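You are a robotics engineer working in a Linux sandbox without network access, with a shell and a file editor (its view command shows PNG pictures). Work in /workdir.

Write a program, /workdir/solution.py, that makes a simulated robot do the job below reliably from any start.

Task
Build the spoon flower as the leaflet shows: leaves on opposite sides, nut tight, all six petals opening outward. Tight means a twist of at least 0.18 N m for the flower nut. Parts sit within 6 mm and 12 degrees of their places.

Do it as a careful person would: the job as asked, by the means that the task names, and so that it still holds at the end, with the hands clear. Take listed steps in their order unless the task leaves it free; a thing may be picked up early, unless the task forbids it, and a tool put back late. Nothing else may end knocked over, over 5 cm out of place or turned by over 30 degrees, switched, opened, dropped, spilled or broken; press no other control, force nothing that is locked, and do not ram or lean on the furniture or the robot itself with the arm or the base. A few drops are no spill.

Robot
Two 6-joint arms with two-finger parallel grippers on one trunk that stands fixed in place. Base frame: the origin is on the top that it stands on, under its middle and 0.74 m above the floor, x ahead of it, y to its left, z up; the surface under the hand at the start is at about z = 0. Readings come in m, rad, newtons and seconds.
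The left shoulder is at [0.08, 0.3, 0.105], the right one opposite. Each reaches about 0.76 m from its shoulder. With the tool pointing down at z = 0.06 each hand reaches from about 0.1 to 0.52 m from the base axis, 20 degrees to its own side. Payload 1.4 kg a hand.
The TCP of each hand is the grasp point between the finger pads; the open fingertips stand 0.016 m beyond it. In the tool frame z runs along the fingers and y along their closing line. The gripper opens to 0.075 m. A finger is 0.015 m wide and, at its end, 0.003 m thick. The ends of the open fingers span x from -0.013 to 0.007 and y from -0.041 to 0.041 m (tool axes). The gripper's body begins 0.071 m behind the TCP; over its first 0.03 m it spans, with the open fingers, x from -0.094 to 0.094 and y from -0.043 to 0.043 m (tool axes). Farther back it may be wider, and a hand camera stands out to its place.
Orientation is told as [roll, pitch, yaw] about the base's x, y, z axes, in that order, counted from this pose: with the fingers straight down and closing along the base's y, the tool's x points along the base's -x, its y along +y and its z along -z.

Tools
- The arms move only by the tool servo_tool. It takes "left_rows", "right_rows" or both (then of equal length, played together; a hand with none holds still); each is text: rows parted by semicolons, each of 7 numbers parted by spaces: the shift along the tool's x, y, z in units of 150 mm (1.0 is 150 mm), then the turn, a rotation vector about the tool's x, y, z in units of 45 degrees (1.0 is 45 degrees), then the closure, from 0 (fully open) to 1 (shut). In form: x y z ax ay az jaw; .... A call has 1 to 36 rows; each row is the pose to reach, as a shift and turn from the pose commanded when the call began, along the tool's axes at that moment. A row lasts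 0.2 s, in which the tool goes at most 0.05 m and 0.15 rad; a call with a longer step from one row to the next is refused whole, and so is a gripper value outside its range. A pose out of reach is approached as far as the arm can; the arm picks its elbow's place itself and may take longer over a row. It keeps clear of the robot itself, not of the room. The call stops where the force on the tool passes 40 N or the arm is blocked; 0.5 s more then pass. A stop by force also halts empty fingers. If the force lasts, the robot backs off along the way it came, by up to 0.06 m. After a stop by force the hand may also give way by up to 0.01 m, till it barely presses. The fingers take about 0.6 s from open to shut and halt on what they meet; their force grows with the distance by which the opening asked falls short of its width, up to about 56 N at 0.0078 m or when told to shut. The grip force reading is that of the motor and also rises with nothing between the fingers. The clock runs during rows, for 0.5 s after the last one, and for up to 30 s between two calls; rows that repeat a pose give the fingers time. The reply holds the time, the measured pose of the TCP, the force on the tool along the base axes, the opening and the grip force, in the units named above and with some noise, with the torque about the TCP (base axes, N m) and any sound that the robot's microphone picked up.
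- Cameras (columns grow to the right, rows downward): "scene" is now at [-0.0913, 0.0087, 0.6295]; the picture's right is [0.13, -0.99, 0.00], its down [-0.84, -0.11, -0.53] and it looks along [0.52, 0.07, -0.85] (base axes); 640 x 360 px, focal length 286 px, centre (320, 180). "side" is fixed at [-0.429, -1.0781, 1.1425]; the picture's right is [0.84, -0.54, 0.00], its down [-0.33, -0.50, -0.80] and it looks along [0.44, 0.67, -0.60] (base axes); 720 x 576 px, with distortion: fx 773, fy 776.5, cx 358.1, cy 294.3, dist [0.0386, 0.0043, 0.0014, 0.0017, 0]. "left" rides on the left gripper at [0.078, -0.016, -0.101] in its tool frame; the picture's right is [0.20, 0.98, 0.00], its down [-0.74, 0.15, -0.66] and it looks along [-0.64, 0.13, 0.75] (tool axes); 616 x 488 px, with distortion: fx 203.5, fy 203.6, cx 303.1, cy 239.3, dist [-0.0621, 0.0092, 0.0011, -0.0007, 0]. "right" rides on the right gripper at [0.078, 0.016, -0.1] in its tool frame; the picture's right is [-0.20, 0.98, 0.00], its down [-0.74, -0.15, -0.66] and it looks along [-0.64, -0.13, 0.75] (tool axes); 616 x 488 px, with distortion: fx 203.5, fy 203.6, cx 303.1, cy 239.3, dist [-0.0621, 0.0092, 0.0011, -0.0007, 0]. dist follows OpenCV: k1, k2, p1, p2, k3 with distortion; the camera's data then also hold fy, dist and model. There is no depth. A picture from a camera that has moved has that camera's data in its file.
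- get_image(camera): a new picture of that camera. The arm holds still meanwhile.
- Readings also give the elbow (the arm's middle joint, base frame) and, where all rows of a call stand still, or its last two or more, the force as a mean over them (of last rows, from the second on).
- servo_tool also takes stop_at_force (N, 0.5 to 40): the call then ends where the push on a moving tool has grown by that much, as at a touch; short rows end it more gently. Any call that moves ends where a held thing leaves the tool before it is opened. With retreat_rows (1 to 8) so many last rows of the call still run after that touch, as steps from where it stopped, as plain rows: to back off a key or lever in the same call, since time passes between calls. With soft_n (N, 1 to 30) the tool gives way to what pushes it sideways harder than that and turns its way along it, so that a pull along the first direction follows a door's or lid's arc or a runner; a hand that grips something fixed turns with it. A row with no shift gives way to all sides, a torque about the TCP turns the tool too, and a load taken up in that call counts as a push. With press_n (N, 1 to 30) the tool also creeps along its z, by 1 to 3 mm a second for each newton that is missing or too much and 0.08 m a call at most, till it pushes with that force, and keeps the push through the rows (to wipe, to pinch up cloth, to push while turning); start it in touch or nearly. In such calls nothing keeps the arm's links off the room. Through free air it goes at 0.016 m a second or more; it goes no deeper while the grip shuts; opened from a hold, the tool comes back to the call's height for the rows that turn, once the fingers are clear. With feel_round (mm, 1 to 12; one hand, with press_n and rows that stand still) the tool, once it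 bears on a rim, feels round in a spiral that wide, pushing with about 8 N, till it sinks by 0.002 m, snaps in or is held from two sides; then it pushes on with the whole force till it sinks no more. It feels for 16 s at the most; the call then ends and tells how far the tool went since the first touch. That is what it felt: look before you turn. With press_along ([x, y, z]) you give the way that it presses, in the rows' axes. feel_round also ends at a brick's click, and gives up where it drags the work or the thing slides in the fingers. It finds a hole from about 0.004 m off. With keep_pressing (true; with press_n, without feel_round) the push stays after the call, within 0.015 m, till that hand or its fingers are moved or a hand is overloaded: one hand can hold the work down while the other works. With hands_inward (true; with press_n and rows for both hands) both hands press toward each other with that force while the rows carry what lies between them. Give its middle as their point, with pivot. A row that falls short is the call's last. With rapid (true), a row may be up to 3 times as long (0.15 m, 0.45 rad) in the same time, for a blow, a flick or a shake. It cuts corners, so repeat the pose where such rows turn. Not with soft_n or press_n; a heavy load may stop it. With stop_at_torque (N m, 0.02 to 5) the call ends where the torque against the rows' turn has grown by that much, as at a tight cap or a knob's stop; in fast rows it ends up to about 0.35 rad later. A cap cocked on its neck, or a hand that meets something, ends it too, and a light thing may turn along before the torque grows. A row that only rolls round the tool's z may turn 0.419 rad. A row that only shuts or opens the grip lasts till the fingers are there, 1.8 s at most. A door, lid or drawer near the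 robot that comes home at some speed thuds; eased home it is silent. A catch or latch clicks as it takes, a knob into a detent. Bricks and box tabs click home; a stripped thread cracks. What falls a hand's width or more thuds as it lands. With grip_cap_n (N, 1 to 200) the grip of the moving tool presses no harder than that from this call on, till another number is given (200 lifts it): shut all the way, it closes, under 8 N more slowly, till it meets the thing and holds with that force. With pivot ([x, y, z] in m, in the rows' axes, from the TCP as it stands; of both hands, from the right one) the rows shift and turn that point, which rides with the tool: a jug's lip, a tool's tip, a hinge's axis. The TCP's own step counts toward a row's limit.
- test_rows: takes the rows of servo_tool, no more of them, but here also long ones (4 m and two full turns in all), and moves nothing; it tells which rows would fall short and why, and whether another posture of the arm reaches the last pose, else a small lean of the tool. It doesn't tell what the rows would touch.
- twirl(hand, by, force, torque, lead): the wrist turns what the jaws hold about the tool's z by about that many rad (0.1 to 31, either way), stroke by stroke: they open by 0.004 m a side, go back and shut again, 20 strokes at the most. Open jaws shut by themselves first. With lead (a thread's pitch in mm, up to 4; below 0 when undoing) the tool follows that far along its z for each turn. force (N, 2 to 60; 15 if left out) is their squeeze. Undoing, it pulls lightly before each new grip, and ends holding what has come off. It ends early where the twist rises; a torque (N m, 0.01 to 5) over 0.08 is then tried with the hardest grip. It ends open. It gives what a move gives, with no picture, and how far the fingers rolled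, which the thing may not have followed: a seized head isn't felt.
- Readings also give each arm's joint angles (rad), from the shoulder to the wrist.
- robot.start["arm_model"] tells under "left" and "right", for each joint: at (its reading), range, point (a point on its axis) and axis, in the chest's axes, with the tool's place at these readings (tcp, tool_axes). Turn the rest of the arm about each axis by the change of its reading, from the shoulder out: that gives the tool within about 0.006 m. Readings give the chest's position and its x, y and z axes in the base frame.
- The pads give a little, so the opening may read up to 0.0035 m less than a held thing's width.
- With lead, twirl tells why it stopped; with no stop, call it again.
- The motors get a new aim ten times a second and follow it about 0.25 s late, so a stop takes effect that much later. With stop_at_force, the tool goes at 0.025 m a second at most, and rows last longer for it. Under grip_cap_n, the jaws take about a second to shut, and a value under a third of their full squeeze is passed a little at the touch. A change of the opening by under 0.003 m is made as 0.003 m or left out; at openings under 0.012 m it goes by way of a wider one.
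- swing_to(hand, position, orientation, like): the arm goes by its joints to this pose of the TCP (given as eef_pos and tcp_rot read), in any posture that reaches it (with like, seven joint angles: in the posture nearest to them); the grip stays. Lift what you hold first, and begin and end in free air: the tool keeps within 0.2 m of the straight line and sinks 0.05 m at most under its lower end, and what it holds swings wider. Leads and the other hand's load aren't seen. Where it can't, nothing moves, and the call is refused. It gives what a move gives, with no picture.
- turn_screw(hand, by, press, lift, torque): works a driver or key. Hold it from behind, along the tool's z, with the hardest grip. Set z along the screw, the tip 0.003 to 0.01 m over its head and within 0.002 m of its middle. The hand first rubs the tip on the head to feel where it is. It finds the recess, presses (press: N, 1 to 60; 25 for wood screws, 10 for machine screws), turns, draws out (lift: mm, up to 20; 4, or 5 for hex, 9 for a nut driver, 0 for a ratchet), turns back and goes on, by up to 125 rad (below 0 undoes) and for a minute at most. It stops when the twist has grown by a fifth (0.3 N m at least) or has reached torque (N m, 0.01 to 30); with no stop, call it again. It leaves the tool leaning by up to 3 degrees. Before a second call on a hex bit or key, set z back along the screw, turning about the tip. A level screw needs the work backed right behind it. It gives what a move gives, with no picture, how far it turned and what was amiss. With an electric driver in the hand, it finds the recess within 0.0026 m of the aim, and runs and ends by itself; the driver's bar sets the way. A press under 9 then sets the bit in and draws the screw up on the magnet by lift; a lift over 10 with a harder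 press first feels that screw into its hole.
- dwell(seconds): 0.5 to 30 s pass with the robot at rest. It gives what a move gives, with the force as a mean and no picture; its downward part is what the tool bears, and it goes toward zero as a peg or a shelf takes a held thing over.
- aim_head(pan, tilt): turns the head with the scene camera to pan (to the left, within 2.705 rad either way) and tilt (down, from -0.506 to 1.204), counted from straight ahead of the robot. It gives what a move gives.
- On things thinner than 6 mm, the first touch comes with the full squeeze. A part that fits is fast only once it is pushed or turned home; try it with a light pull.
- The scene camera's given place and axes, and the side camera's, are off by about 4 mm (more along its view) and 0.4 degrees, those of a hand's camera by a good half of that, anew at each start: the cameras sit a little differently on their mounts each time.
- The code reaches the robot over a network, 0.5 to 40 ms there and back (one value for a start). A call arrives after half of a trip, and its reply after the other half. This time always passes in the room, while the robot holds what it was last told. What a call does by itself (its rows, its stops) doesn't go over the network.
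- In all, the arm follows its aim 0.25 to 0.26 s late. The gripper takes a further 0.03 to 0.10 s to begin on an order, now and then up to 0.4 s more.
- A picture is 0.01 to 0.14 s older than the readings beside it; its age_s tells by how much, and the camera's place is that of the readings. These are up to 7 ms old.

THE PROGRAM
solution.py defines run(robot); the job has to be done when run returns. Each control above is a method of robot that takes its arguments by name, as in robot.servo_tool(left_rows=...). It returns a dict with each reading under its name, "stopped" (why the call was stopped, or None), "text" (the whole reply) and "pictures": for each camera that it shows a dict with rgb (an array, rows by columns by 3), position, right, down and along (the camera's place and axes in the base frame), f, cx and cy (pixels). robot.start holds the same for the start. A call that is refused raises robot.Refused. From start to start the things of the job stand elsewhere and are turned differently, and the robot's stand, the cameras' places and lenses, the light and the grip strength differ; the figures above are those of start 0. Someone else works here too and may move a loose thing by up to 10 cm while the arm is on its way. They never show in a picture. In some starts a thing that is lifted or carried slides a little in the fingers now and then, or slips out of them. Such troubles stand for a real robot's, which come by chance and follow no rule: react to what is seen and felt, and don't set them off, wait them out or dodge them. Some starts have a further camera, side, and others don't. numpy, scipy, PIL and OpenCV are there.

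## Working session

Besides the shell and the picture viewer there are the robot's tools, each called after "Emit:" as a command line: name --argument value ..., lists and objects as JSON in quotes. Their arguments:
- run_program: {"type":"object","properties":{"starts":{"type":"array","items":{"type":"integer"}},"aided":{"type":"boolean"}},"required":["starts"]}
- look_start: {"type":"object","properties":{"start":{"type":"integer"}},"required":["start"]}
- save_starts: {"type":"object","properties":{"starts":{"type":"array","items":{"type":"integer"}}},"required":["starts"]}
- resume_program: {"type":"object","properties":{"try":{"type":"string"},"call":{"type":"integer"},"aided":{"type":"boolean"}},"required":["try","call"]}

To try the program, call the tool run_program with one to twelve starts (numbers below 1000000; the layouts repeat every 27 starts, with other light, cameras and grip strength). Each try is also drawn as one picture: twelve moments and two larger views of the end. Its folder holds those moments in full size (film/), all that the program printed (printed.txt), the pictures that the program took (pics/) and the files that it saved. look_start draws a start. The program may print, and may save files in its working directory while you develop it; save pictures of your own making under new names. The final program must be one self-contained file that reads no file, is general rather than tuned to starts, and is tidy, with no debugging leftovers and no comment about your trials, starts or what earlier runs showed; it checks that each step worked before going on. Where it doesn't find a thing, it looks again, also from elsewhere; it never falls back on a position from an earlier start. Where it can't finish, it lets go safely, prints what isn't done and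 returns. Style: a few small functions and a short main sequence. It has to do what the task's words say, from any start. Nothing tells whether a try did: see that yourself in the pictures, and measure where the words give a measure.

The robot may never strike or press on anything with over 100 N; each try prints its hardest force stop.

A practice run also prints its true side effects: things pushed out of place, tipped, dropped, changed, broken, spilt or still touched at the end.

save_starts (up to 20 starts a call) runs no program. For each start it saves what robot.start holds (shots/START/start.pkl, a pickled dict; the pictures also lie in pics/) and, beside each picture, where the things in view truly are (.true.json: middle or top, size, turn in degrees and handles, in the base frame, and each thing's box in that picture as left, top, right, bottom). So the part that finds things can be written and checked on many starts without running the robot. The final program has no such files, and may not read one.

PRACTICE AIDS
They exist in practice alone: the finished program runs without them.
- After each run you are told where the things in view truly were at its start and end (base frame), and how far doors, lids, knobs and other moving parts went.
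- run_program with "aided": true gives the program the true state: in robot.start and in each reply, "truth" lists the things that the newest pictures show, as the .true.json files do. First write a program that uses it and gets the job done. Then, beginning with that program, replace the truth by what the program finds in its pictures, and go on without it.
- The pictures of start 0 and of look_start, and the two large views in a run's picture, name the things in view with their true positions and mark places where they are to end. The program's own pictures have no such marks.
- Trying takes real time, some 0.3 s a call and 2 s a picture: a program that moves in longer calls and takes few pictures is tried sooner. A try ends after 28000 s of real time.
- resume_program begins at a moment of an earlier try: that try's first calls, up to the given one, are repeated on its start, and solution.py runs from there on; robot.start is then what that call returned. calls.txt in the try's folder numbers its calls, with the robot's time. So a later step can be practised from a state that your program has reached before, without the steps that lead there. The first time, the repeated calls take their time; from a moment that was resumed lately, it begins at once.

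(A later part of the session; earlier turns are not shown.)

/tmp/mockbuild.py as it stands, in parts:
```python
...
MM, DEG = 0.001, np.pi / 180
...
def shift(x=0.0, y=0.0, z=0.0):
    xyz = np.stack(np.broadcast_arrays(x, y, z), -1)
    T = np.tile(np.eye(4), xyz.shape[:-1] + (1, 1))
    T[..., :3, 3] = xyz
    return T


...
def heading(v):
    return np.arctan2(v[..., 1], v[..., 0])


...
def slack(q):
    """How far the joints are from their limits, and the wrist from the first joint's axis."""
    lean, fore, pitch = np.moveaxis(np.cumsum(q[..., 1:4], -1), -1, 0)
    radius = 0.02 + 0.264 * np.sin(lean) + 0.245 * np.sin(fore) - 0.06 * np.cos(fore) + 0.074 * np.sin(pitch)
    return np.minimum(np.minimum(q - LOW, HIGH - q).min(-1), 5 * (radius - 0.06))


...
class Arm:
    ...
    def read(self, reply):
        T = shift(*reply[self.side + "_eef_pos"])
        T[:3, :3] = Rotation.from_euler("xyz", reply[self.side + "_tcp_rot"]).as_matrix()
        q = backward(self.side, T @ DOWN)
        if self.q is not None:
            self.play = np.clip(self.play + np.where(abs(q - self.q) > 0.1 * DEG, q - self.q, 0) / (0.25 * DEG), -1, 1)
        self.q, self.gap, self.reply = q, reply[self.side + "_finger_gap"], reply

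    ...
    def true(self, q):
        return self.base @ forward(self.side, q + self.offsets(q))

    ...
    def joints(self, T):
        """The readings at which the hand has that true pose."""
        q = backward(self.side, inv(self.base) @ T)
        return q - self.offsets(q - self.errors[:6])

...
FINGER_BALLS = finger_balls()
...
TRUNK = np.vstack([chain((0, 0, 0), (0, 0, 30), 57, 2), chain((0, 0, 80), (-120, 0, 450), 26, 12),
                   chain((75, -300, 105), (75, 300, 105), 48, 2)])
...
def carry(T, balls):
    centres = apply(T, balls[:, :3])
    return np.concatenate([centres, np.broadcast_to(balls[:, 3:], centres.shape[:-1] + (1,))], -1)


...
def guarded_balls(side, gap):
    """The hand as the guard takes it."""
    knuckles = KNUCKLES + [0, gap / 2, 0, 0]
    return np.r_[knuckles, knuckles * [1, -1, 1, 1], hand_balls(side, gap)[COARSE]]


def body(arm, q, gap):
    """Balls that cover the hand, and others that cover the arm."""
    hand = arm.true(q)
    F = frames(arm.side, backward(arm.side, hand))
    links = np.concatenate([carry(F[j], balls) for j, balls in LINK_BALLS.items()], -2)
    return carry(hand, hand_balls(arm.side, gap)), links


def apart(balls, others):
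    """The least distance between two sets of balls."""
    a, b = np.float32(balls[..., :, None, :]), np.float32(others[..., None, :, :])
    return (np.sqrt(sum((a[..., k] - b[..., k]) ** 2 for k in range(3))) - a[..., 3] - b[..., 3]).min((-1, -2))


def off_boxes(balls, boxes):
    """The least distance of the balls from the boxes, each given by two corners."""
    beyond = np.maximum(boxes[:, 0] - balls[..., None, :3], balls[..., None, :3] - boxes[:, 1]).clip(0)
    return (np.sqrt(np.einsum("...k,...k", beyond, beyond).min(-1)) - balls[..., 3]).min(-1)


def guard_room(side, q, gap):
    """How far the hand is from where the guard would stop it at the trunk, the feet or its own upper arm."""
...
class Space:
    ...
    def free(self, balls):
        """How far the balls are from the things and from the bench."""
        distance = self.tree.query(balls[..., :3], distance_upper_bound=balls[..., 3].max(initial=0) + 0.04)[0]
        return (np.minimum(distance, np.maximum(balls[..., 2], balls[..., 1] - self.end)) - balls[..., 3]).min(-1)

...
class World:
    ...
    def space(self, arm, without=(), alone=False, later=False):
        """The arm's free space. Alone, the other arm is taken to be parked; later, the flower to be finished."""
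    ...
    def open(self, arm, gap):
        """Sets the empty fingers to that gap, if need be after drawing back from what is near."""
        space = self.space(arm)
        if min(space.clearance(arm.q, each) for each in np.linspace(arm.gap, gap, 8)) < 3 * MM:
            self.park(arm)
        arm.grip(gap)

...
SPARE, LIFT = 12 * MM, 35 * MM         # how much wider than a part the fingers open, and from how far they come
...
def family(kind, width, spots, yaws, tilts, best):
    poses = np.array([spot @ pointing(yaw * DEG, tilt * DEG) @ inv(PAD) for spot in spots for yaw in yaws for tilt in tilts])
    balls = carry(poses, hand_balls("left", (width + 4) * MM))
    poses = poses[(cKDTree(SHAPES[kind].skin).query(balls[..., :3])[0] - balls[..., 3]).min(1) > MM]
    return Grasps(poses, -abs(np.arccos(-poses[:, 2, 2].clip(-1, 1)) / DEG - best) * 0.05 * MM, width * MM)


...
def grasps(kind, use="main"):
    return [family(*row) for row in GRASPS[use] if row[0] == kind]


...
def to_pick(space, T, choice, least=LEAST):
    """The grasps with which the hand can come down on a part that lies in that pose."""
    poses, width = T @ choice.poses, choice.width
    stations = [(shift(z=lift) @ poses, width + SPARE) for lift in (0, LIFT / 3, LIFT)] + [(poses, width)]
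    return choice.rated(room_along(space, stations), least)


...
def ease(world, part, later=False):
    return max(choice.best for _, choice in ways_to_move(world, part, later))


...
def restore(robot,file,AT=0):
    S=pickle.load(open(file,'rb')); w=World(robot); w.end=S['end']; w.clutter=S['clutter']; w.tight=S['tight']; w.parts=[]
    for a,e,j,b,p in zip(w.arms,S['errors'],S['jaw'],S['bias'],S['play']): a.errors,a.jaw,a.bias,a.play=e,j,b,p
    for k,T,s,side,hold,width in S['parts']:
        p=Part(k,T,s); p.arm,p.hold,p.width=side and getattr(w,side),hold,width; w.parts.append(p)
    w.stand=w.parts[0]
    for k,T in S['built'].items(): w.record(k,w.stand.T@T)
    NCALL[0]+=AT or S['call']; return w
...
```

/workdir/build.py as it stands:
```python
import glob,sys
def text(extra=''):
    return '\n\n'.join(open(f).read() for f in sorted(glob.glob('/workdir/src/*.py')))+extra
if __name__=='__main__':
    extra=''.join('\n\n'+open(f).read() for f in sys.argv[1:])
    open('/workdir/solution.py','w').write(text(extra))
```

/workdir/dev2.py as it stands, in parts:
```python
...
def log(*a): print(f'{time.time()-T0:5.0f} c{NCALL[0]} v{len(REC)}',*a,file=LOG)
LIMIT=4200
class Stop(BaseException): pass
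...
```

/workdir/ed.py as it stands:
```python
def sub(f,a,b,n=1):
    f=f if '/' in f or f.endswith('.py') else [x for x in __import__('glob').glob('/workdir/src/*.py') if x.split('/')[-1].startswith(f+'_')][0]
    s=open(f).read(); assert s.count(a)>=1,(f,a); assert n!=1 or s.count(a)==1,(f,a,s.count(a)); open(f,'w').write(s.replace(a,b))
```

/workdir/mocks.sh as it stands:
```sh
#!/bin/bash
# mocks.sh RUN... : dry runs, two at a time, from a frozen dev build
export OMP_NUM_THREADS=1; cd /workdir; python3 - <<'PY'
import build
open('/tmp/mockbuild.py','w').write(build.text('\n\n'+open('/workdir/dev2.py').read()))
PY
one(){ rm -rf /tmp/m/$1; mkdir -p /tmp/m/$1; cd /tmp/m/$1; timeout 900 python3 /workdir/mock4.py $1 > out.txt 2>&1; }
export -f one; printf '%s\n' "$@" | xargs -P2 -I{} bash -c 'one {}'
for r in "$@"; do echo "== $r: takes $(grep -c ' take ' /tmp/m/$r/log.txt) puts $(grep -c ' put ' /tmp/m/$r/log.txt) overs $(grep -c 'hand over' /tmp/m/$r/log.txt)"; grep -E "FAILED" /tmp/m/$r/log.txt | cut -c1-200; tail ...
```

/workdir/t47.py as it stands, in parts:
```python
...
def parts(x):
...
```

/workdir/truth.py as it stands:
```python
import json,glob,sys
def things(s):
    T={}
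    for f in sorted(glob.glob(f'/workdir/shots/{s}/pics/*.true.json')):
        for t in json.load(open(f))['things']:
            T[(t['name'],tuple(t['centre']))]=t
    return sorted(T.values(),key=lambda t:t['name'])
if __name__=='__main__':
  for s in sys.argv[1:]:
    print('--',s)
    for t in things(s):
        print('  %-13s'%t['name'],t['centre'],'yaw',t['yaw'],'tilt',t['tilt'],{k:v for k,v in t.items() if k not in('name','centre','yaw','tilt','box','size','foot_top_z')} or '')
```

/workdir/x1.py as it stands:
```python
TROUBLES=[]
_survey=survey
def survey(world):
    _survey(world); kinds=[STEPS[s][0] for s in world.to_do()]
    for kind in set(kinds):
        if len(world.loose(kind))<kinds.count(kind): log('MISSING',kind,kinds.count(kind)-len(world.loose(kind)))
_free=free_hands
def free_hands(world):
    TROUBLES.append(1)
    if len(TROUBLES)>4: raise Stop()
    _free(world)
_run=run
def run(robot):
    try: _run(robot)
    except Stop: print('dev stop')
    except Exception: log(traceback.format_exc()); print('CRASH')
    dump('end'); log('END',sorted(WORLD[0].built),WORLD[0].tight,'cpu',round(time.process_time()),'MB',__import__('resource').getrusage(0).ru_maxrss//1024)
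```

```bash
cd /workdir && cat src/g_world.py src/h_grasp.py; cat t57.py; cat t40.py | head -50
```

```text
# ---------------------------------------------------------------- what is known of the bench

FOLDED = np.array([0, -20, 75, 80, 0, 0]) * DEG
MAPPED = 0.9                            # how much of the bench is looked at, from its left end
FIXTURES = "stand", "stem board", "petal board"
# The steps of the leaflet: the part, its height on the stand in mm and its turn in degrees.
STEPS = [("sleeve", 20, 0), ("leaf", 56, 0), ("sleeve", 68, 0), ("leaf", 104, 180), ("sleeve", 116, 0), ("holder", 152, 0),
         ("disc", 170, 0), ("nut", 185, 0)] + [("petal", 156.8, yaw) for yaw in (0, 120, 240, 60, 180, 300)]
LEAF, HOLDER, NUT = 1, 5, 7


def taken_up(y, height):
    """Boxes around what may stand on the bench right of that y: low things, ones of that height and, at the back, leaflets."""
    return [[(x, -2, 0), (2, y, top)] for x, top in ((0.13, 0.045), (0.26, height), (0.54, 0.28))]


class Part:
    def __init__(self, kind, T, score=1.0):
        self.kind, self.shape, self.T, self.score = kind, SHAPES[kind], T, score
        self.arm, self.hold, self.width = None, None, None
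        self.spread = np.array([0.03, 0.03, 1e-4, 1e-4, 1e-4, 0.2] if kind in FIXTURES else [5 * MM] * 3 + [0.1] * 3)

    @property
    def middle(self):
        return apply(self.T, self.shape.middle)[0]

    def load(self):
        """Balls that cover the part, in the frame of the hand that holds it."""
        points = apply(self.hold, thin(self.shape.skin, 5 * MM))
        return np.c_[points, np.full(len(points), MM)]


class World:
    def __init__(self, robot):
        self.robot, self.left, self.right = robot, Arm(robot, "left"), Arm(robot, "right")
        self.arms, self.parts, self.end = (self.left, self.right), [], None
        self.built, self.tight = {}, False                      # for each step done, its part's pose on the stand
        self.stand = Part("stand", turn("z", -np.pi / 2))       # its x is the way that the first leaf points
        self.clutter, self.unseen = np.array([[0, 0, -1.0]]), []    # points on other things; boxes that are not yet looked into

    def other(self, arm):
        return self.right if arm is self.left else self.left

    def look(self, arm=None):
        """A picture by the arm's camera, or else by the head's."""
        camera, balls = arm.side if arm else "scene", [np.r_[np.minimum(TRUNK, [9, 9, 9, 45 * MM]), POSTS]]
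        for each in self.arms:
            hand, links = body(each, each.q, each.gap)
            balls += [links + [0, 0, 0, 10 * MM]] + ([] if each is arm else [hand + [0, 0, 0, 3 * MM]])
        return View(self.robot.get_image(camera=camera)["pictures"][camera], arm, np.vstack(balls))

    def loose(self, kind):
        return [part for part in self.parts if part.kind == kind]

    def to_do(self):
        return [step for step in range(len(STEPS)) if step not in self.built]

    def seat(self, step):
        """Where the part of a step belongs."""
        kind, height, yaw = STEPS[step]
        if kind == "petal":
            holder = self.built.get(HOLDER, np.eye(4))
            return self.stand.T @ turn("z", heading(holder[:3, 0]) + yaw * DEG) @ shift(21 * MM, 0, height * MM)
        return self.stand.T @ turn("z", yaw * DEG) @ shift(z=height * MM)

    def record(self, step, T):
        """Notes that the part of a step sits on the stand in that pose, or for None that it does not."""
        self.built.pop(step, None)
        if T is not None:
            self.built[step] = inv(self.stand.T) @ T
        self.stand.shape = SHAPES["stand"]
        for k, pose in self.built.items():
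            self.stand.shape = self.stand.shape.joined(SHAPES[STEPS[k][0]], pose)

    def held(self, arm):
        return next((part for part in self.parts if part.arm is arm), None)

    def space(self, arm, without=(), alone=False, later=False):
        """The arm's free space. Alone, the other arm is taken to be parked; later, the flower to be finished."""
        for part in self.parts:
            if part.arm:
                part.T = part.arm.pose @ part.hold
        things = [part for part in self.parts if part.arm is not arm and part not in without]
        things += [Part(STEPS[step][0], self.seat(step)) for step in self.to_do() if later]
        points = np.vstack([self.clutter] + [apply(part.T, part.shape.skin) for part in things])
        other = self.other(arm)
        return Space(arm, other, self.folded(other)[0] if alone else other.q, points, self.unseen + self.room(), self.end)

    def room(self):
        """Boxes around the timber rack past the bench's end and its bracket, and around all that is never looked at."""
        x = self.stand.T[0, 3]
        return [[(-2, self.end + 0.045, 0.205), (2, 2, 2)], [(x + 0.13, self.end + 0.017, 0.16), (x + 0.178, 2, 0.21)],
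                [(-2, -2, -2), (-0.35, 2, 2)], [(-2, -2, -2), (2, -0.8, 2)]] + taken_up(self.end - MAPPED, 0.195)

    def follow(self, arm, goal):
        """Takes the arm to these joint angles along a free way."""
        part, space = self.held(arm), self.space(arm)
        load = part and part.load()
        for q in space.route(arm.q, goal, arm.gap, load):
            arm.travel(q, functools.partial(space.clearance, gap=arm.gap, load=load))

    def make_room(self, arm, poses):
        """Sends the other arm off if it is in the way of these hand poses."""
        q, part = arm.joints(poses), self.held(arm)
        with_it, alone = (self.space(arm, alone=alone).clearance(q, arm.gap, part and part.load()) for alone in (False, True))
        if (with_it < np.minimum(alone, 10 * MM)).any():
            self.park(self.other(arm))

    def move(self, arm, T):
        """Takes the hand to a pose, if need be after sending the other arm off."""
        self.make_room(arm, T)
        try:
            self.follow(arm, arm.joints(T))
        except Blocked:
            self.park(self.other(arm))
            self.follow(arm, arm.joints(T))

    def open(self, arm, gap):
        """Sets the empty fingers to that gap, if need be after drawing back from what is near."""
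        space = self.space(arm)
        if min(space.clearance(arm.q, each) for each in np.linspace(arm.gap, gap, 8)) < 3 * MM:
            self.park(arm)
        arm.grip(gap)

    def folded(self, arm):
        """Joint angles for parking. The first are turned away from the other arm as far as the bench's end allows."""
        away, sign = (np.clip((self.end - 0.345) / 0.22, 0, 0.44), 1) if arm is self.left else (0.44, -1)
        return FOLDED + np.outer([away, 0.17, 0, -0.17], [sign, 0, 0, 0, 0, 0])

    def fold(self, arm):
        folded = self.folded(arm)
        self.follow(arm, folded[np.minimum(self.space(arm).clearance(folded, arm.gap), 0.02).argmax()])

    def park(self, arm):
        """Folds the arm up. If the other one hems it in and is itself in free air, that goes first."""
        other, part = self.other(arm), self.held(self.other(arm))
        try:
            self.fold(arm)
        except Blocked:
            if part and self.space(other).clearance(other.q, other.gap, part.load()) < 4 * MM:
                raise
            self.fold(other)
            self.fold(arm)
# ---------------------------------------------------------------- choosing a grasp

PAD = shift(2 * MM, 0, 11.5 * MM)      # the spot on the finger pads that meets a part
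SPARE, LIFT = 12 * MM, 35 * MM         # how much wider than a part the fingers open, and from how far they come
LEAST = -3.5 * MM                      # the clearance that has to do where nothing else works
AROUND, OVER = range(0, 360, 12), range(-180, 180, 6)
FACES = BOWLS["petal"] @ shift(12 * MM, 0, -3 * MM) @ turn("x", np.pi / 2)
# How a part is held to be mounted: its width there, the spots, and the hand's headings, tilts and best tilt.
MAIN_GRASPS = [("sleeve", 16, [shift(z=25 * MM)], AROUND, range(-36, 91, 9), 54),
               ("leaf", 18, [shift(z=6 * MM), shift(z=8.5 * MM)], (-150, -30, 30, 150), range(-55, 66, 5), 55),
               ("holder", 47.2, [shift(z=12.5 * MM)], range(30, 360, 60), range(-35, 46, 5), 25),
               ("disc", 30, [shift(z=7.7 * MM)], AROUND, range(-32, 41, 6), 20),
               ("nut", 25, [shift(z=19 * MM)], AROUND, range(-36, 43, 6), 30),
               ("petal", 36, [shift(21.3 * MM, 0, 50.1 * MM)], (0, 180), range(-180, 180, 4), 58),
               ("petal", 7, [FACES], (0, 180), OVER, 50)]
# How it is held so that the other hand can take it over.
OTHER_GRASPS = [("sleeve", 16, [shift(z=7 * MM)], AROUND, range(90, 181, 9), 120),
                ("leaf", 6, [shift(22 * MM, 0, 9.5 * MM)], (0, 180), OVER, 150),
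                ("holder", 52, [shift(z=2 * MM)], AROUND, range(135, 181, 9), 180),
                ("disc", 30, [shift(z=0.3 * MM)], AROUND, range(140, 181, 8), 180),
                ("nut", 15.6, [shift(z=5 * MM)], AROUND, range(72, 181, 9), 135),
                ("petal", 6, [shift(z=9 * MM), shift(z=19 * MM)], (0, 180), OVER, 100)]
# How a petal is got out of an awkward place: askew across its neck or its bowl.
ASKEW = BOWLS["petal"] @ shift(-2 * MM) @ turn("y", -7 * DEG) @ turn("x", np.array([-12, 0, 12]) * DEG)
ODD_GRASPS = [("petal", 5.5, [shift(z=21 * MM)], (-48, -38, 38, 48, 132, 142, 218, 228), OVER, -40)] + [
    ("petal", width, ASKEW, (-yaw, yaw, 180 - yaw, 180 + yaw), range(-54, 55, 6), 0)
    for yaw, width in ((12, 37), (25, 39.5), (36, 43), (47, 47), (60, 52))]
GRASPS = {"main": MAIN_GRASPS, "other": OTHER_GRASPS, "odd": ODD_GRASPS}


class Grasps:
    """Poses of the hand in a part's frame, the merit of each, and how wide the part is there."""

    def __init__(self, poses, merit, width):
        self.poses, self.merit, self.width = poses, merit, width

    def rated(self, room, least):
        """Those that have at least that much room, which adds to their merit; the best come first."""
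        merit = self.merit + np.minimum(room, 4 * MM) + 3 * np.minimum(room - MM, 0)
        order = np.argsort(-merit)
        order = order[room[order] >= least]
        return Grasps(self.poses[order], merit[order], self.width)

    def some(self, count):
        """The best and a few others."""
        keep = np.unique(np.geomspace(1, len(self.merit), count).astype(int)) - 1 if len(self.merit) > count else slice(None)
        return Grasps(self.poses[keep], self.merit[keep], self.width)

    @property
    def best(self):
        return self.merit.max(initial=-np.inf)


def family(kind, width, spots, yaws, tilts, best):
    poses = np.array([spot @ pointing(yaw * DEG, tilt * DEG) @ inv(PAD) for spot in spots for yaw in yaws for tilt in tilts])
    balls = carry(poses, hand_balls("left", (width + 4) * MM))
    poses = poses[(cKDTree(SHAPES[kind].skin).query(balls[..., :3])[0] - balls[..., 3]).min(1) > MM]
    return Grasps(poses, -abs(np.arccos(-poses[:, 2, 2].clip(-1, 1)) / DEG - best) * 0.05 * MM, width * MM)


@functools.cache
def grasps(kind, use="main"):
    return [family(*row) for row in GRASPS[use] if row[0] == kind]


def room_along(space, stations):
    """The least clearance over stations, each a stack of hand poses and a gap. Near the joints' limits it counts less."""
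    q = [space.arm.joints(poses) for poses, _ in stations]
    ease = np.min([slack(each) for each in q], 0)
    room = np.where(ease > 3 * DEG, (ease / DEG - 2) * 0.4 * MM, -1)
    for refused in space.arm.refused:
        room[abs(np.array(q) - refused).max(-1).min(0) < 6 * DEG] = -1
    for each, (_, gap) in zip(q, stations):
        good = room >= LEAST
        if good.any():
            room[good] = np.minimum(room[good], space.clearance(each[good], gap))
    return room


def to_pick(space, T, choice, least=LEAST):
    """The grasps with which the hand can come down on a part that lies in that pose."""
    poses, width = T @ choice.poses, choice.width
    stations = [(shift(z=lift) @ poses, width + SPARE) for lift in (0, LIFT / 3, LIFT)] + [(poses, width)]
    return choice.rated(room_along(space, stations), least)


def resting(kind, pitch, askew=(0, 0, 0)):
    """The pose of a part that rests in that pitch on the bench, at the origin."""
    lean = twist(np.r_[0, 0, 0, askew]) @ turn("y", pitch * DEG)
    skin = apply(lean, SHAPES[kind].skin)
    return shift(*-skin[:, :2].mean(0), -skin[:, 2].min()) @ lean


def pitch_of(part):
    return max(KINDS[part.kind][1], key=lambda pitch: turn("y", pitch * DEG)[2, :3] @ part.T[2, :3])


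def from_above(kind, pitch, choice):
    """The grasps that keep the hand off the bench, wherever a part may lie in that pitch."""
    balls = carry(resting(kind, pitch) @ choice.poses, hand_balls("left", choice.width + SPARE))
    fingers, bulk = np.split(balls[..., 2] - balls[..., 3], [2 * len(FINGER_BALLS)], 1)
    return choice.rated(np.minimum(fingers.min(1), bulk.min(1) - 8 * MM), 1.5 * MM)


def free_places(space, kind, pitches, askew=0):
    """Random poses in which a part could rest on the bare bench. Later ones are more cramped, and askew by up to that angle."""
    for lean, margin in np.linspace([-0.2 * askew, 22 * MM], [askew, 8 * MM], 6000).clip(0):
        place = shift(*RNG.uniform([0.1, -0.3], [0.5, 0.45])) @ turn("z", RNG.uniform(0, 2 * np.pi))
        place = place @ resting(kind, RNG.choice(pitches), RNG.normal(0, lean, 3))
        points = apply(place, SHAPES[kind].skin[::10])
        if points[:, 1].max() < space.end - 0.05 and min(space.tree.query(points)[0].min(), off_boxes(points @ np.eye(3, 4), FEET)) > margin:
            yield place


def ways_to_move(world, part, later=False):
    """Each arm with the grasps in which it can pick the part up; odd ones only if the others have no room."""
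    spaces, ways = [world.space(arm, [part], alone=True, later=later) for arm in world.arms], []
    for use in GRASPS:
        if use != "odd" or max(choice.best for _, choice in ways) < -3 * MM:
            ways += [(space.arm, to_pick(space, part.T, choice).some(30)) for space in spaces for choice in grasps(part.kind, use)]
    return ways


def ease(world, part, later=False):
    return max(choice.best for _, choice in ways_to_move(world, part, later))


def better_place(world, part, taker, wanted, later):
    """An arm, its grasps and a place to put the part, from where the taker can pick it up as wanted, now or later."""
    spaces = {arm: world.space(arm, [part], alone=True, later=later) for arm in world.arms}
    ways, found = ways_to_move(world, part), []
    for count, place in enumerate(free_places(spaces[taker], part.kind, [pitch_of(part)])):
        after = to_pick(spaces[taker], place, wanted.some(30), MM).best
        for arm, choice in ways:
            if choice.best > -1 and (after > -1 or count % 10 == 0):
                there = to_pick(spaces[arm], place, choice)
                merit = there.best + max(after, -0.05) - norm(place[:2, 3] - [0.25, 0]) / 100
                found += [(merit, arm, there, place)] * len(there.poses[:1])
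        if count > 60 and sum(merit > -0.02 for merit, *_ in found) > 8:
            break
    if not found:
        raise Failed(f"no way to move a {part.kind}")
    return max(found, key=first)[1:]
from t40 import *
w=restore(sys.argv[1])
for p in w.parts[3:]:
    print(p.kind,(p.middle/MM).round(),'ease',round(ease(w,p)/MM,1) if ease(w,p)>-1 else None); why(w,p)
"""ease of all parts in dumps or (by truth) in layouts"""
from show import *
from truth import things
def comps(sp,q,gap):
    hand, links = body(sp.arm, q, gap)
    fingers, bulk = np.split(hand, [2 * len(FINGER_BALLS)], -2)
    whole= np.concatenate([hand[..., COARSE, :], links], -2) 
    inside=off_boxes(whole,sp.boxes)[...,None]
    return np.stack([sp.free(bulk)-8*MM, sp.free(links)-8*MM, guard_room(sp.arm.side,q,gap)-6*MM, apart(links[..., 5:, :], TRUNK)-8*MM, inside.min(-1)-8*MM, sp.free(fingers),(slack(q)/DEG-2)*.4*MM],-1)
def why(w,p,n=1,later=False):
    for arm in w.arms:
        sp=w.space(arm,[p],alone=True,later=later)
        for ch in grasps(p.kind)+grasps(p.kind,'other')+grasps(p.kind,'odd'):
            P=p.T@ch.poses; C=np.min([comps(sp,arm.joints(shift(z=l)@P),ch.width+SPARE) for l in (0,LIFT/3,LIFT)],0)
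            for i in np.argsort(-C.min(1))[:n]:
                if C[i].min()>-0.005: print('   ',arm.side,ch.width,'bulk links guard linkT inside fing slack',(C[i]/MM).clip(-99,99).round(),'tilt',round(np.arccos(-P[i,2,2])/DEG),'q',(arm.joints(P[i])/DEG).round())
def layout(s):
    """world from the truth alone"""
    w=world(); w.built={}; T=list(things(s)); st=[t for t in T if t['name']=='flower stand'][0]; w.end=st['centre'][1]+0.305; w.tight=False
    for f in glob.glob(f'runs/05[02]_start*/survey0.pkl'):
        if int(f.split('start')[1].split('/')[0])%27==s: T+=pickle.load(open(f,'rb'))['truth']
    w.stand=Part('stand',shift(*st['centre'][:2])@turn('z',-np.pi/2)); w.parts=[w.stand]
    for n,k in ('stem parts board','stem board'),('petal board','petal board'):
        t=[t for t in T if t['name']==n]
        w.parts.append(Part(k,shift(*t[0]['centre'][:2])@turn('z',t[0]['yaw']*DEG) if t else shift(-1,0,0)))
    for t in T:
        if t['name'] in NAME and all(norm(p.middle-t['centre'])>0.006 for p in w.parts): k,P=truth_pose(t); w.parts.append(Part(k,shift(z=MM)@P))
    x,y=st['centre'][:2]; w.clutter=np.vstack([grid((x+0.2+z*0.35,x+0.2+z*0.35),(y-0.21,y+0.21),(z,z),0.006).reshape(-1,3) for z in np.arange(0,0.265,0.006)]); return w
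if __name__=='__main__':
    for r in sys.argv[1:]:
        w=restore(pickle.load(open(folder_of(r)+'/survey0.pkl','rb'))) if '_' in r else layout(int(r)); E=[ease(w,p) for p in w.parts[3:]]; print(r,(np.array(E)/MM).round(),flush=True)
        for p,e in zip(w.parts[3:],E):
            if e<-0.008: print('  ',p.kind,(p.middle/MM).round(),round(e/MM) if e>-1 else None); why(w,p)
```

```bash
cd /workdir && OMP_NUM_THREADS=1 timeout 200 python3 t57.py /tmp/m/057_start92/fail938.pkl | tail -30; diff old/src_v11b/f_room.py src/f_room.py
```

```text
petal [603. 651.   3.] ease None
43a44,49
> def guarded_balls(side, gap):
>     """The hand as the guard takes it."""
>     knuckles = KNUCKLES + [0, gap / 2, 0, 0]
>     return np.r_[knuckles, knuckles * [1, -1, 1, 1], hand_balls(side, gap)[COARSE]]
> 
> 
66,69c72,76
<     F, knuckles, hand = frames(side, q), KNUCKLES + [0, gap / 2, 0, 0], hand_balls(side, gap)[COARSE]
<     hand[-1, 3] -= 10 * MM
<     hand = carry(F[-1], np.r_[hand, knuckles, knuckles * [1, -1, 1, 1]])
<     return np.min([apart(hand, TRUNK), apart(hand, carry(F[1], UPPER_ARM)), off_boxes(hand, FEET)], 0)
---
>     F = frames(side, q)
>     hand = carry(F[-1], guarded_balls(side, gap))
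>     trunk = apart(hand, TRUNK)
>     hand[..., -1, 3] -= 10 * MM
>     return np.min([trunk, apart(hand, carry(F[1], UPPER_ARM)), off_boxes(hand, FEET)], 0)
73c80
<     """The free space of one arm beside the other arm's hand and links, the points of things, barred boxes and the bench."""
---
>     """The free space of one arm beside the other one at those joint angles, the points of things, barred boxes and the bench."""
75c82
<     def __init__(self, arm, hand, links, points, boxes, bench_end):
---
>     def __init__(self, arm, other, q, points, boxes, bench_end):
78c85,86
<         self.other, self.guarded = np.r_[hand[COARSE], links], np.r_[hand[COARSE], links + BERTH]
---
>         hand, links = carry(other.true(q), guarded_balls(other.side, other.gap)), body(other, q, other.gap)[1]
>         self.other, self.guarded = np.r_[hand, links], np.r_[hand, links + BERTH]
89c97,98
<         whole, wide = (np.concatenate([hand[..., COARSE, :], rest], -2) for rest in (links, links + BERTH))
---
>         hand = carry(self.arm.true(q), guarded_balls(self.arm.side, gap))
>         whole, wide = (np.concatenate([hand, rest], -2) for rest in (links, links + BERTH))
```

```bash
cd /workdir && cat > t58.py <<'EOF'
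from t40 import *
def comps2(sp,q,gap):
    hand, links = body(sp.arm, q, gap)
    fingers, bulk = np.split(hand, [2 * len(FINGER_BALLS)], -2)
    whole=np.concatenate([carry(sp.arm.true(q),guarded_balls(sp.arm.side,gap)),links],-2)
    return np.stack([sp.free(bulk)-8*MM, sp.free(links)-8*MM, guard_room(sp.arm.side,q,gap)-6*MM, apart(links[..., 5:, :], TRUNK)-8*MM, off_boxes(whole,sp.boxes)-8*MM, sp.free(fingers),(slack(q)/DEG-2)*.4*MM],-1)
w=restore(sys.argv[1]); print(w.end,w.stand.T[:3,3])
for p in w.parts[3:]:
    print(p.kind,(p.middle/MM).round(),np.arccos(p.T[2,2])/DEG,heading(p.T[:3,2])/DEG,p.score,ease(w,p)/MM)
    if ease(w,p)>-0.01: continue
    for arm in w.arms[:1]:
        sp=w.space(arm,[p],alone=True)
        for ch in grasps(p.kind)+grasps(p.kind,'other')+grasps(p.kind,'odd'):
            P=p.T@ch.poses; C=np.min([comps2(sp,arm.joints(shift(z=l)@P),ch.width+SPARE) for l in (0,LIFT/3,LIFT)],0)
            for i in np.argsort(-C.min(1))[:2]:
                print('   ',arm.side,ch.width,'bulk links guard linkT inside fing slack',(C[i]/MM).clip(-99,99).round(),'tilt',round(np.arccos(-P[i,2,2])/DEG),'q',(arm.joints(P[i])/DEG).round())
EOF
OMP_NUM_THREADS=1 timeout 200 python3 t58.py /tmp/m/057_start92/fail938.pkl | tail -30; cat mock4.py; grep -E "petal \[6|petal \[5" runs/057_start92/log.txt | head
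```

```text
0.709 [0.36 0.4  0.  ]
petal [603. 651.   3.] 58.00056058183072 -69.31232362563331 0.604793073779966 -inf
    left 0.036000000000000004 bulk links guard linkT inside fing slack [-24.  -7.  99.  99.  21. -26.  -8.] tilt 34 q [ 44.  81.  14.  99.  33. -64.]
    left 0.036000000000000004 bulk links guard linkT inside fing slack [-18.  -6.  99.  99.  15. -28.  -8.] tilt 30 q [ 43.  81.  14.  98.  29. -66.]
    left 0.007 bulk links guard linkT inside fing slack [-52. -40.  99.  99.  34. -24.   1.] tilt 85 q [ 45.  68.  76. -35.  72. 112.]
    left 0.007 bulk links guard linkT inside fing slack [-53. -47.  99.  99.  55. -26.   4.] tilt 85 q [ 43.  66.  82. -46.  66. 107.]
    left 0.006 bulk links guard linkT inside fing slack [-24. -24.  99.  99.  57. -24.  -8.] tilt 34 q [ 30.  76.  14.  85. -32. -79.]
    left 0.006 bulk links guard linkT inside fing slack [-20.   4.  99.  99.  18. -28.  -8.] tilt 32 q [ 46.  81.  14. 100.  30. -62.]
    left 0.0055 bulk links guard linkT inside fing slack [-10.  15.  99.  99.  11.  -5.  -8.] tilt 77 q [ 50.  84.  14.  74.  78. 113.]
    left 0.0055 bulk links guard linkT inside fing slack [ -6.  77.  99.  99. -12.  -2.   7.] tilt 43 q [ 43.  59.  57.  24.  15. -97.]
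    left 0.037 bulk links guard linkT inside fing slack [-16.  -1.  99.  99. -21. -23.  -8.] tilt 34 q [ 44.  80.  14.  82.  35. -77.]
    left 0.037 bulk links guard linkT inside fing slack [-23.  -3.  99.  99.   6. -22.  -8.] tilt 36 q [ 44.  81.  14.  93.  36. -77.]
    left 0.0395 bulk links guard linkT inside fing slack [-16.   2.  99.  99.  -4. -15.  -8.] tilt 48 q [40. 77. 14. 73. 47. 81.]
    left 0.0395 bulk links guard linkT inside fing slack [ -2.   3.  99.  99.  10. -17.  -8.] tilt 42 q [39. 76. 14. 73. 40. 80.]
    left 0.043000000000000003 bulk links guard linkT inside fing slack [ -1.   3.  99.  99.   9. -11.  -8.] tilt 44 q [38. 76. 14. 65. 38. 66.]
    left 0.043000000000000003 bulk links guard linkT inside fing slack [ -4.   4.  99.  99.  25. -14.  -8.] tilt 38 q [37. 75. 14. 68. 32. 66.]
    left 0.047 bulk links guard linkT inside fing slack [-8.  2. 99. 99. 12. -6. -8.] tilt 45 q [38. 76. 14. 58. 35. 53.]
    left 0.047 bulk links guard linkT inside fing slack [ -7.   4.  99.  99.  10. -10.  -8.] tilt 42 q [38. 76. 14. 67. 37. 53.]
    left 0.052000000000000005 bulk links guard linkT inside fing slack [-10.   3.  99.  99.   5.  -9.  -8.] tilt 44 q [39. 76. 14. 60. 35. 36.]
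    left 0.052000000000000005 bulk links guard linkT inside fing slack [-12.   3.  99.  99.  32.  -9.  -8.] tilt 36 q [36. 75. 14. 64. 26. 39.]
"""full-flow dry run from a survey dump, with perception stubbed: python3 mock4.py 039_start17"""
import sys,runpy,os,time,pickle; sys.path.insert(0,'/workdir')
from mock import Mock
import numpy as np
folder=sys.argv[1]; s=int(folder.split('start')[1]); m=Mock(s%27); G=runpy.run_path('/tmp/mockbuild.py'); G=G['run'].__globals__
S=pickle.load(open(f'/workdir/runs/{folder}/survey0.pkl','rb')); m.truth=S['truth']
def survey(w):
    if w.parts: print('second survey'); sys.exit()
    w.clutter=S['clutter']; w.parts=[G['Part'](k,T,s) for k,T,s,*_ in S['parts']]; w.stand=w.parts[0]; w.stand.T=G['shift'](*w.stand.T[:3,3])@G['turn']('z',-np.pi/2)
    for a,e in zip(w.arms,S['errors']): a.errors=e
G['survey']=survey; G['bench_end']=lambda v:S['end']; G['fit']=lambda shape,T,*a,**k:(T,np.full(9,.8))
G['Arm'].press=lambda s,T,p,f:s.send([s.joints(G['shift'](z=-0.004)@T)]*3)
_fs=G['firm_stroke']; G['firm_stroke']=lambda *a:(_fs(*a),0.3)[1]
G['swung']=lambda T,*a:[T]
_st=m.servo_tool
def servo(**k):
    r=_st(**k); w=G['WORLD'][0]
    for a in w.arms:
        if a.jaw==1: m.gap[a.side]=r[a.side+'_finger_gap']=W.get(a.side,0.025)
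    if 'stop_at_torque' in k:
        W['n']=W.get('n',0)+1
        if W['n']>4: r['stopped']='torque'
    return r
m.servo_tool=servo; W={}
_c=G['close_on']
def close_on(w,a,p,pose,width): W[a.side]=width; _c(w,a,p,pose,width)
G['close_on']=close_on
import cProfile; t=time.time(); cProfile.runctx('G["run"](m)',globals(),{},'prof'); print('calls',m.calls,'sim',m.t,'real',time.time()-t)
import resource; print('MB',resource.getrusage(0).ru_maxrss//1024)
```

```bash
cd /workdir && cat > t59.py <<'EOF'
from t40 import *
exec(open('t58.py').read().split('w=restore')[0].split('\n',1)[1])
w=restore(sys.argv[1]); p=w.parts[3]; arm=w.left; sp=w.space(arm,[p],alone=True)
for z in (4,9,15,21,26):
  for yaws in ((0,180),(-15,15,165,195),(-27,27,153,207),(-38,38,142,218),(-48,48,132,228),(-60,60,120,240),(-75,75,105,255),(90,270)):
    ch=family('petal',5.5,[shift(z=z*MM)],yaws,range(-180,180,3),0)
    if not len(ch.poses): continue
    P=p.T@ch.poses; C=np.min([comps2(sp,arm.joints(shift(z=l)@P),ch.width+SPARE) for l in (0,LIFT/3,LIFT)],0)
    i=np.argmax(C.min(1)); 
    if C[i].min()>-0.012: print(z,yaws,(C[i]/MM).clip(-99,99).round(),'tilt',round(np.arccos(-P[i,2,2])/DEG),'q',(arm.joints(P[i])/DEG).round(), round(to_pick(sp,p.T,ch).best/MM,1) if to_pick(sp,p.T,ch).best>-1 else None)
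EOF
OMP_NUM_THREADS=1 timeout 300 python3 t59.py /tmp/m/057_start92/fail938.pkl | tail -30; ls runs | tail -30
```

```text
4 (-38, 38, 142, 218) [15. -0. 99. 99.  9. -8. -8.] tilt 38 q [38. 77. 14. 56. 22. 85.] None
4 (-48, 48, 132, 228) [ 2. 15. 99. 99. 29. -9.  7.] tilt 45 q [37. 58. 56. 23. 17. 78.] None
4 (-60, 60, 120, 240) [ -8.  26.  99.  99.  20. -10.  16.] tilt 67 q [ 43.  54.  78. -12.  39.  73.] None
9 (-38, 38, 142, 218) [23.  1. 99. 99. -5. -6. -8.] tilt 42 q [40. 77. 14. 56. 29. 86.] None
9 (-48, 48, 132, 228) [ 4. 18. 99. 99. 29. -6.  7.] tilt 47 q [37. 57. 57. 22. 20. 79.] None
9 (-60, 60, 120, 240) [-5. 27. 99. 99. 23. -7. 16.] tilt 67 q [ 42.  53.  79. -12.  39.  73.] None
15 (-38, 38, 142, 218) [-6. 15. 99. 99.  3. -8. -8.] tilt 74 q [ 50.  83.  14.  70.  75. 109.] None
15 (-48, 48, 132, 228) [-9. 78. 99. 99. -9. -4.  7.] tilt 42 q [ 42.  59.  56.  24.  12. -97.] None
15 (-60, 60, 120, 240) [-4. 27. 99. 99. 23. -4. 15.] tilt 69 q [ 43.  54.  79. -14.  42.  72.] None
21 (-38, 38, 142, 218) [-4. 14. 99. 99. -4. -5. -8.] tilt 74 q [ 49.  83.  14.  69.  75. 108.] None
21 (-48, 48, 132, 228) [ -6.  77.  99.  99. -12.  -2.   7.] tilt 43 q [ 43.  59.  57.  24.  15. -97.] None
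21 (-60, 60, 120, 240) [-8. 30. 99. 99. 20. -3.  5.] tilt 53 q [  42.   53.   77.   -2.   12. -104.] None
052_start29
052_start31
052_start32
052_start33
052_start34
052_start35
052_start38
052_start48
052_start49
053_start21
054_start21
055_start5
056_start54
056_start55
056_start57
056_start59
056_start62
056_start65
056_start71
056_start73
056_start78
057_start101
057_start106
057_start81
057_start82
057_start83
057_start86
057_start88
057_start92
057_start95
```

```bash
cd /workdir && cat > e2.py <<'EOF'
from ed import *
sub('h','LEAST = -3.5 * MM ','LEAST = -4.5 * MM ')
sub('h','(-48, -38, 38, 48, 132, 142, 218, 228)','(-57, -48, -38, 38, 48, 57, 123, 132, 142, 218, 228, 237)')
EOF
python3 e2.py; sed -i 's/len(TROUBLES)>4/len(TROUBLES)>9/' x1.py; sed -i 's/^LIMIT=4200/LIMIT=4500/' dev2.py; ./mocks.sh 057_start92 056_start65 057_start81 057_start82 056_start59 056_start78
```

```text
== 057_start92: takes 21 puts 7 overs 4
The flower is built.
calls 862 sim 2422.2000000000107 real 148.68242001533508
MB 226
== 056_start65: takes 21 puts 7 overs 4
The flower is built.
calls 871 sim 2519.7000000000057 real 121.92074370384216
MB 222
== 057_start81: takes 23 puts 9 overs 3
The flower is built.
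calls 937 sim 2608.9000000000055 real 134.55286574363708
MB 227
== 057_start82: takes 20 puts 6 overs 4
The flower is built.
calls 873 sim 2486.7000000000066 real 116.1033775806427
MB 224
== 056_start59: takes 21 puts 7 overs 4
mock: beyond limits right [119.97 -28.66  64.52  79.41  27.48  27.96] ['park', 'fold', 'follow', 'travel', '_shook', 'send', 'g', 'servo']
The flower is built.
calls 924 sim 2646.200000000005 real 116.13918542861938
MB 219
== 056_start78: takes 22 puts 8 overs 4
The flower is built.
calls 920 sim 2597.400000000005 real 113.00440287590027
MB 227
```

```bash
cd /workdir && cat src/k_pick.py src/m_main.py
```

```text
# ---------------------------------------------------------------- picking parts up

FORCE, UP, BACK = 40, shift(z=LIFT), shift(z=-LIFT)


def grips(arm, width):
    return -4.5 * MM < arm.gap - width < 2.5 * MM


def check_hold(arm, part):
    if part.arm is not arm or not grips(arm, part.width):
        raise Failed(f"the {part.kind} is not in the {arm.side} hand as it should be")


def close_on(world, arm, part, pose, width):
    """From close by, looks whether the part is still there, and shuts the hand on it in that pose."""
    start, giver = arm.pose, part.arm
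    arm.settle(start, 1.5 * MM)
    screens = [(hand_solids(giver.gap), giver.pose)] if giver else []
    spread = [3 * MM] * 3 + [3 * DEG] * 3 if giver else [4 * MM, 4 * MM, 1.5 * MM, 1e-4, 1e-4, 8 * DEG]
    views, frame = [world.look(arm)], shift(*part.middle)
    T, met = max((fit(part.shape, part.T, views, spread, reaches + (4, 3, 2, 2, 1.5), screens, frame=frame)
                  for reaches in ((), (14, 8))), key=lambda each: each[1].mean())
    if met.mean() < 0.25:
        raise Failed(f"the {part.kind} is no longer where it was")
    goal = T @ pose
    near = shift(*unit((start - part.T @ pose)[:3, 3]) * 9 * MM) @ goal
    arm.glide(start, near, 4 * MM)
    arm.settle(near, 1.2 * MM, 5)
    arm.glide(near, goal)
    if norm((arm.pose - goal)[:3, 3]) > 2 * MM:
        arm.settle(goal, 2 * MM, 4)
    x, _, z = (inv(arm.pose) @ goal)[:3, 3]
    arm.grip(0, 200 if part.kind == "petal" else FORCE)
    if grips(arm, width) or not giver:
        part.arm, part.hold, part.width = arm, shift(x, 0, z) @ inv(pose), width
    check_hold(arm, part)


def take(world, arm, part, choice):
    """Picks a part off the bench with the best of these grasps."""
    goal = part.T @ choice.poses[0]
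    world.open(arm, choice.width + SPARE)
    world.make_room(arm, goal)
    world.move(arm, UP @ goal)
    arm.settle(UP @ goal, 1.5 * MM)
    close_on(world, arm, part, choice.poses[0], choice.width)
    arm.glide(arm.pose, shift(z=0.045) @ goal, 8 * MM)
    check_hold(arm, part)


def put(world, arm, place):
    """Sets the part that the arm holds down in that pose."""
    part = world.held(arm)
    goal = shift(z=0.5 * MM) @ place @ inv(part.hold)
    world.make_room(arm, goal)
    world.move(arm, UP @ goal)
    arm.settle(UP @ goal, 1.5 * MM)
    arm.glide(UP @ goal, goal, 3 * MM)
    part.arm, part.T = None, shift(*(arm.pose - goal)[:2, 3]) @ place
    arm.grip(part.width + SPARE)
    arm.glide(goal, UP @ goal, 8 * MM)


def relocate(world, part, taker, wanted, later=False):
    helper, choice, place = better_place(world, part, taker, wanted, later)
    take(world, helper, part, choice)
    put(world, helper, place)


def pick_up(world, arm, part, wanted):
    """Picks a part up with one of the wanted grasps; if need be, it is first put in a better place."""
    for _ in range(3):
        choice = to_pick(world.space(arm, [part], alone=True), part.T, wanted, MM)
        if len(choice.poses):
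            return take(world, arm, part, choice)
        relocate(world, part, arm, wanted)
    raise Failed(f"the {part.kind} cannot be picked up as it has to be")


@functools.cache
def offers():
    """Easy poses of the right hand between the two arms."""
    batches = (forward("right", q[slack(q) > 15 * DEG]) for q in RNG.uniform(LOW, HIGH, (20, 20000, 6)))
    return np.concatenate([poses[(abs(poses[:, :3, 3] - [0.28, 0, 0.21]) < [0.17, 0.3, 0.13]).all(1)] for poses in batches])


def beside(pose, width, wanted):
    """The wanted grasps that the left hand can take while the right one holds the part in that pose."""
    left, right = hand_balls("left", wanted.width + SPARE), hand_balls("right", width + SPARE)
    for balls in left, right:
        balls[2 * len(FINGER_BALLS):, 3] += 6 * MM
    room = apart(carry(wanted.poses, left), carry(pose, right)) - 3 * MM
    reached = (slack(backward("left", offers()[:300, None] @ inv(pose) @ wanted.poses)) > 15 * DEG).mean(0)
    return wanted.rated(np.minimum(room, (reached - 0.015) * 0.1), 0)


def meeting(world, part, wanted):
    """The best pose in which the right hand can hold the part out: its merit, the pose, and the left hand's grasp and width."""
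    T, which = RNG.choice(offers(), 20000) @ part.hold, RNG.integers(len(wanted.poses), size=20000)
    hands = [(world.right, T @ inv(part.hold), part.width + SPARE), (world.left, T @ wanted.poses[which], wanted.width + SPARE)]
    good = np.flatnonzero(slack(world.left.joints(hands[1][1])) > 10 * DEG)[:500]
    room, bodies = [], []
    for arm, poses, gap in hands:
        stations = [(poses[good], gap), (poses[good] @ BACK, gap)]
        room.append(room_along(world.space(arm, [part], alone=True), stations))
        pieces = [body(arm, arm.joints(poses), gap) for poses, _ in stations]
        balls = np.concatenate([each for hand, links in pieces for each in (hand, links + BERTH)], 1)
        bodies.append(balls[:, balls[0, :, 3] > 0.012])
    room = np.min(room + [apart(*bodies) - 10 * MM], 0)
    merit = np.minimum(room, 12 * MM) + wanted.merit[which[good]] - T[good, 2, 3] / 50 - (room < 2 * MM)
    best = good[merit.argmax()]
    return merit.max(), T[best], wanted.poses[which[best]], wanted.width


def hand_over(world, part, wishes):
    """Passes a part from the right hand to the left one."""
    left, right = world.arms
    wishes = [beside(inv(part.hold), part.width, wanted) for wanted in wishes]
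    merit, T, pose, width = max((meeting(world, part, wanted) for wanted in wishes if len(wanted.poses)), key=first, default=[-1] * 4)
    if merit < -0.5:
        raise Failed(f"no room to hand the {part.kind} over")
    world.open(left, width + SPARE)
    giving, gap = T @ inv(part.hold), part.width + SPARE
    world.move(right, giving)
    right.settle(giving, 1.5 * MM)
    part.T = right.pose @ part.hold
    world.follow(left, left.joints(part.T @ pose @ BACK))
    left.settle(part.T @ pose @ BACK, 1.5 * MM)
    close_on(world, left, part, pose, width)
    right.grip(gap)
    right.glide(giving, giving @ BACK, 6 * MM)


def swung(T, pad, degrees):
    """The poses of a held part that has swung between the pads."""
    return pad @ turn("y", np.array(degrees) * DEG) @ inv(pad) @ T


def inspect(world, part):
    """Shows the part in the left hand to the right camera from several sides, to learn how it lies between the pads."""
    left, right = world.arms
    mirror = np.diag([1, -1, 1, 1])
    poses = RNG.choice(mirror @ offers() @ mirror, 400)
    middles = apply(poses @ part.hold, part.shape.middle)[:, 0]
    room = world.space(left, alone=True).clearance(left.joints(poses), left.gap, part.load())
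    pose = poses[(5 * np.minimum(room, 0.03) - norm(middles - [0.25, -0.1, 0.08], axis=1)).argmax()]
    world.move(left, pose)
    left.settle(pose, 1)
    views, T = [world.look(left)], left.pose @ part.hold
    for _ in range(3):
        post = viewpoint(world.space(right), apply(T, part.shape.middle)[0], [view.eye for view in views], (0.2, 1), 0.04)[1]
        with contextlib.suppress(Blocked):
            if post is not None:
                world.follow(right, right.joints(post))
                views.append(world.look(right))
    pad = left.pose @ PAD
    options = dict(views=views, spread=[2 * MM] * 3 + [6 * DEG] * 3, reaches=(8, 5, 5, 4, 3, 2, 2, 1.5, 1.5),
                   screens=[(hand_solids(left.gap), left.pose)], frame=pad)
    T = best_fit(part.shape, swung(T, pad, range(-48, 49, 12)), **options)[0]
    T, met = search(part.shape, T, **options)
    if met.mean() < 0.35:
        raise Failed(f"the {part.kind} is not seen in the left hand")
    part.hold = inv(left.pose) @ T


@functools.lru_cache(8)
def first_grasp(world, kind, pitch, wanted):
    """The arm that is to pick a part up, and its grasps: the left one if it can at once hold it as wanted."""
    choice = from_above(kind, pitch, wanted)
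    if len(choice.poses):
        return world.left, choice
    choice = from_above(kind, pitch, grasps(kind, "other")[0])
    fitting = np.array([beside(pose, choice.width, wanted).best for pose in choice.poses]).clip(min=-1)
    return world.right, choice.rated(fitting - fitting.max(initial=-0.5) + 4 * MM, 0)


def fetch(world, kind, wishes):
    """Gets the handiest part of that kind into the left hand, held as in one of the wishes."""
    plans = []
    for part in world.loose(kind):
        spaces, movable = {arm: world.space(arm, [part], alone=True) for arm in world.arms}, ease(world, part)
        for wanted in wishes:
            arm, choice = first_grasp(world, kind, pitch_of(part), wanted)
            if len(choice.poses):
                merit = max(to_pick(spaces[arm], part.T, choice, MM).best, movable - 0.05, -1) + wanted.best
                plans.append((merit - 0.06 * (arm is world.right), part, arm, choice))
    if not plans:
        raise Failed(f"there is no {kind} that can be taken")
    _, part, arm, choice = max(plans, key=first)
    pick_up(world, arm, part, choice)
    if arm is world.right:
        hand_over(world, part, wishes)
    return part


def put_away(world, arm):
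    """Sets down what the arm still holds, wherever there is room."""
    part = world.held(arm)
    space, held = world.space(arm, alone=True), Grasps(inv(part.hold)[None], np.zeros(1), part.width)
    for place in free_places(space, part.kind, KINDS[part.kind][1][:1], 1.5):
        if to_pick(space, place, held, 1.5 * MM).best > -1:
            return put(world, arm, place)
    raise Failed(f"no place for the {part.kind}")
# ---------------------------------------------------------------- the job

def review(world, steps):
    """Looks which of these steps are done."""
    for step in steps:
        confirm(world, step, world.stand.T @ world.built[step] if step in world.built else world.seat(step))


def free_hands(world):
    """Sets down what the hands still hold and draws them back."""
    for arm in world.arms:
        part, gripping = world.held(arm), arm.jaw == 1 and arm.gap > 1.2 * MM
        if part and not gripping:
            world.parts.remove(part)
        elif gripping and not part:
            arm.grip(arm.gap + SPARE / 2)
            arm.glide(arm.pose, arm.pose @ BACK, 5 * MM)
    for arm in filter(world.held, world.arms):
        put_away(world, arm)
    for arm in world.arms:
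        world.park(arm)


def build(world):
    """Takes the steps that are left, in the leaflet's order."""
    if LEAF not in world.built:
        choose_sides(world)
    review(world, [step for step in world.to_do()[:1] if missing(world, STEPS[step][0])])     # its part may be on already
    for part in world.parts[len(FIXTURES):]:
        if ease(world, part, later=True) < min(ease(world, part) - MM, -2 * MM):    # the flower would shut it off
            relocate(world, part, world.left, grasps(part.kind)[0], later=True)
    for step in range(len(STEPS)):
        if step not in world.built:
            mount(world, step)
        if step == NUT and not world.tight:
            tighten(world)
    review(world, range(NUT + 1, len(STEPS) - 1))


def run(robot):
    world = World(robot)
    for attempt in range(12):
        try:
            if world.end is None:
                wake(world)
            free_hands(world)
            survey(world)
            build(world)
        except (Failed, robot.Refused) as trouble:
            print(f"Trouble: {trouble}.")
        if not world.to_do():
            break
    with contextlib.suppress(Failed, robot.Refused):
        free_hands(world)
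    undone = [f"{STEPS[step][0]} (step {step + 1})" for step in world.to_do()] + ["tightening the nut"] * (not world.tight)
    print("Not done: " + ", ".join(undone) if undone else "The flower is built.")
```

```bash
cd /workdir && cp -r src old/src_v12 && python3 build.py dev2.py x1.py && python3 -c "import ast;ast.parse(open('solution.py').read())"
```

```text
(no output)
```

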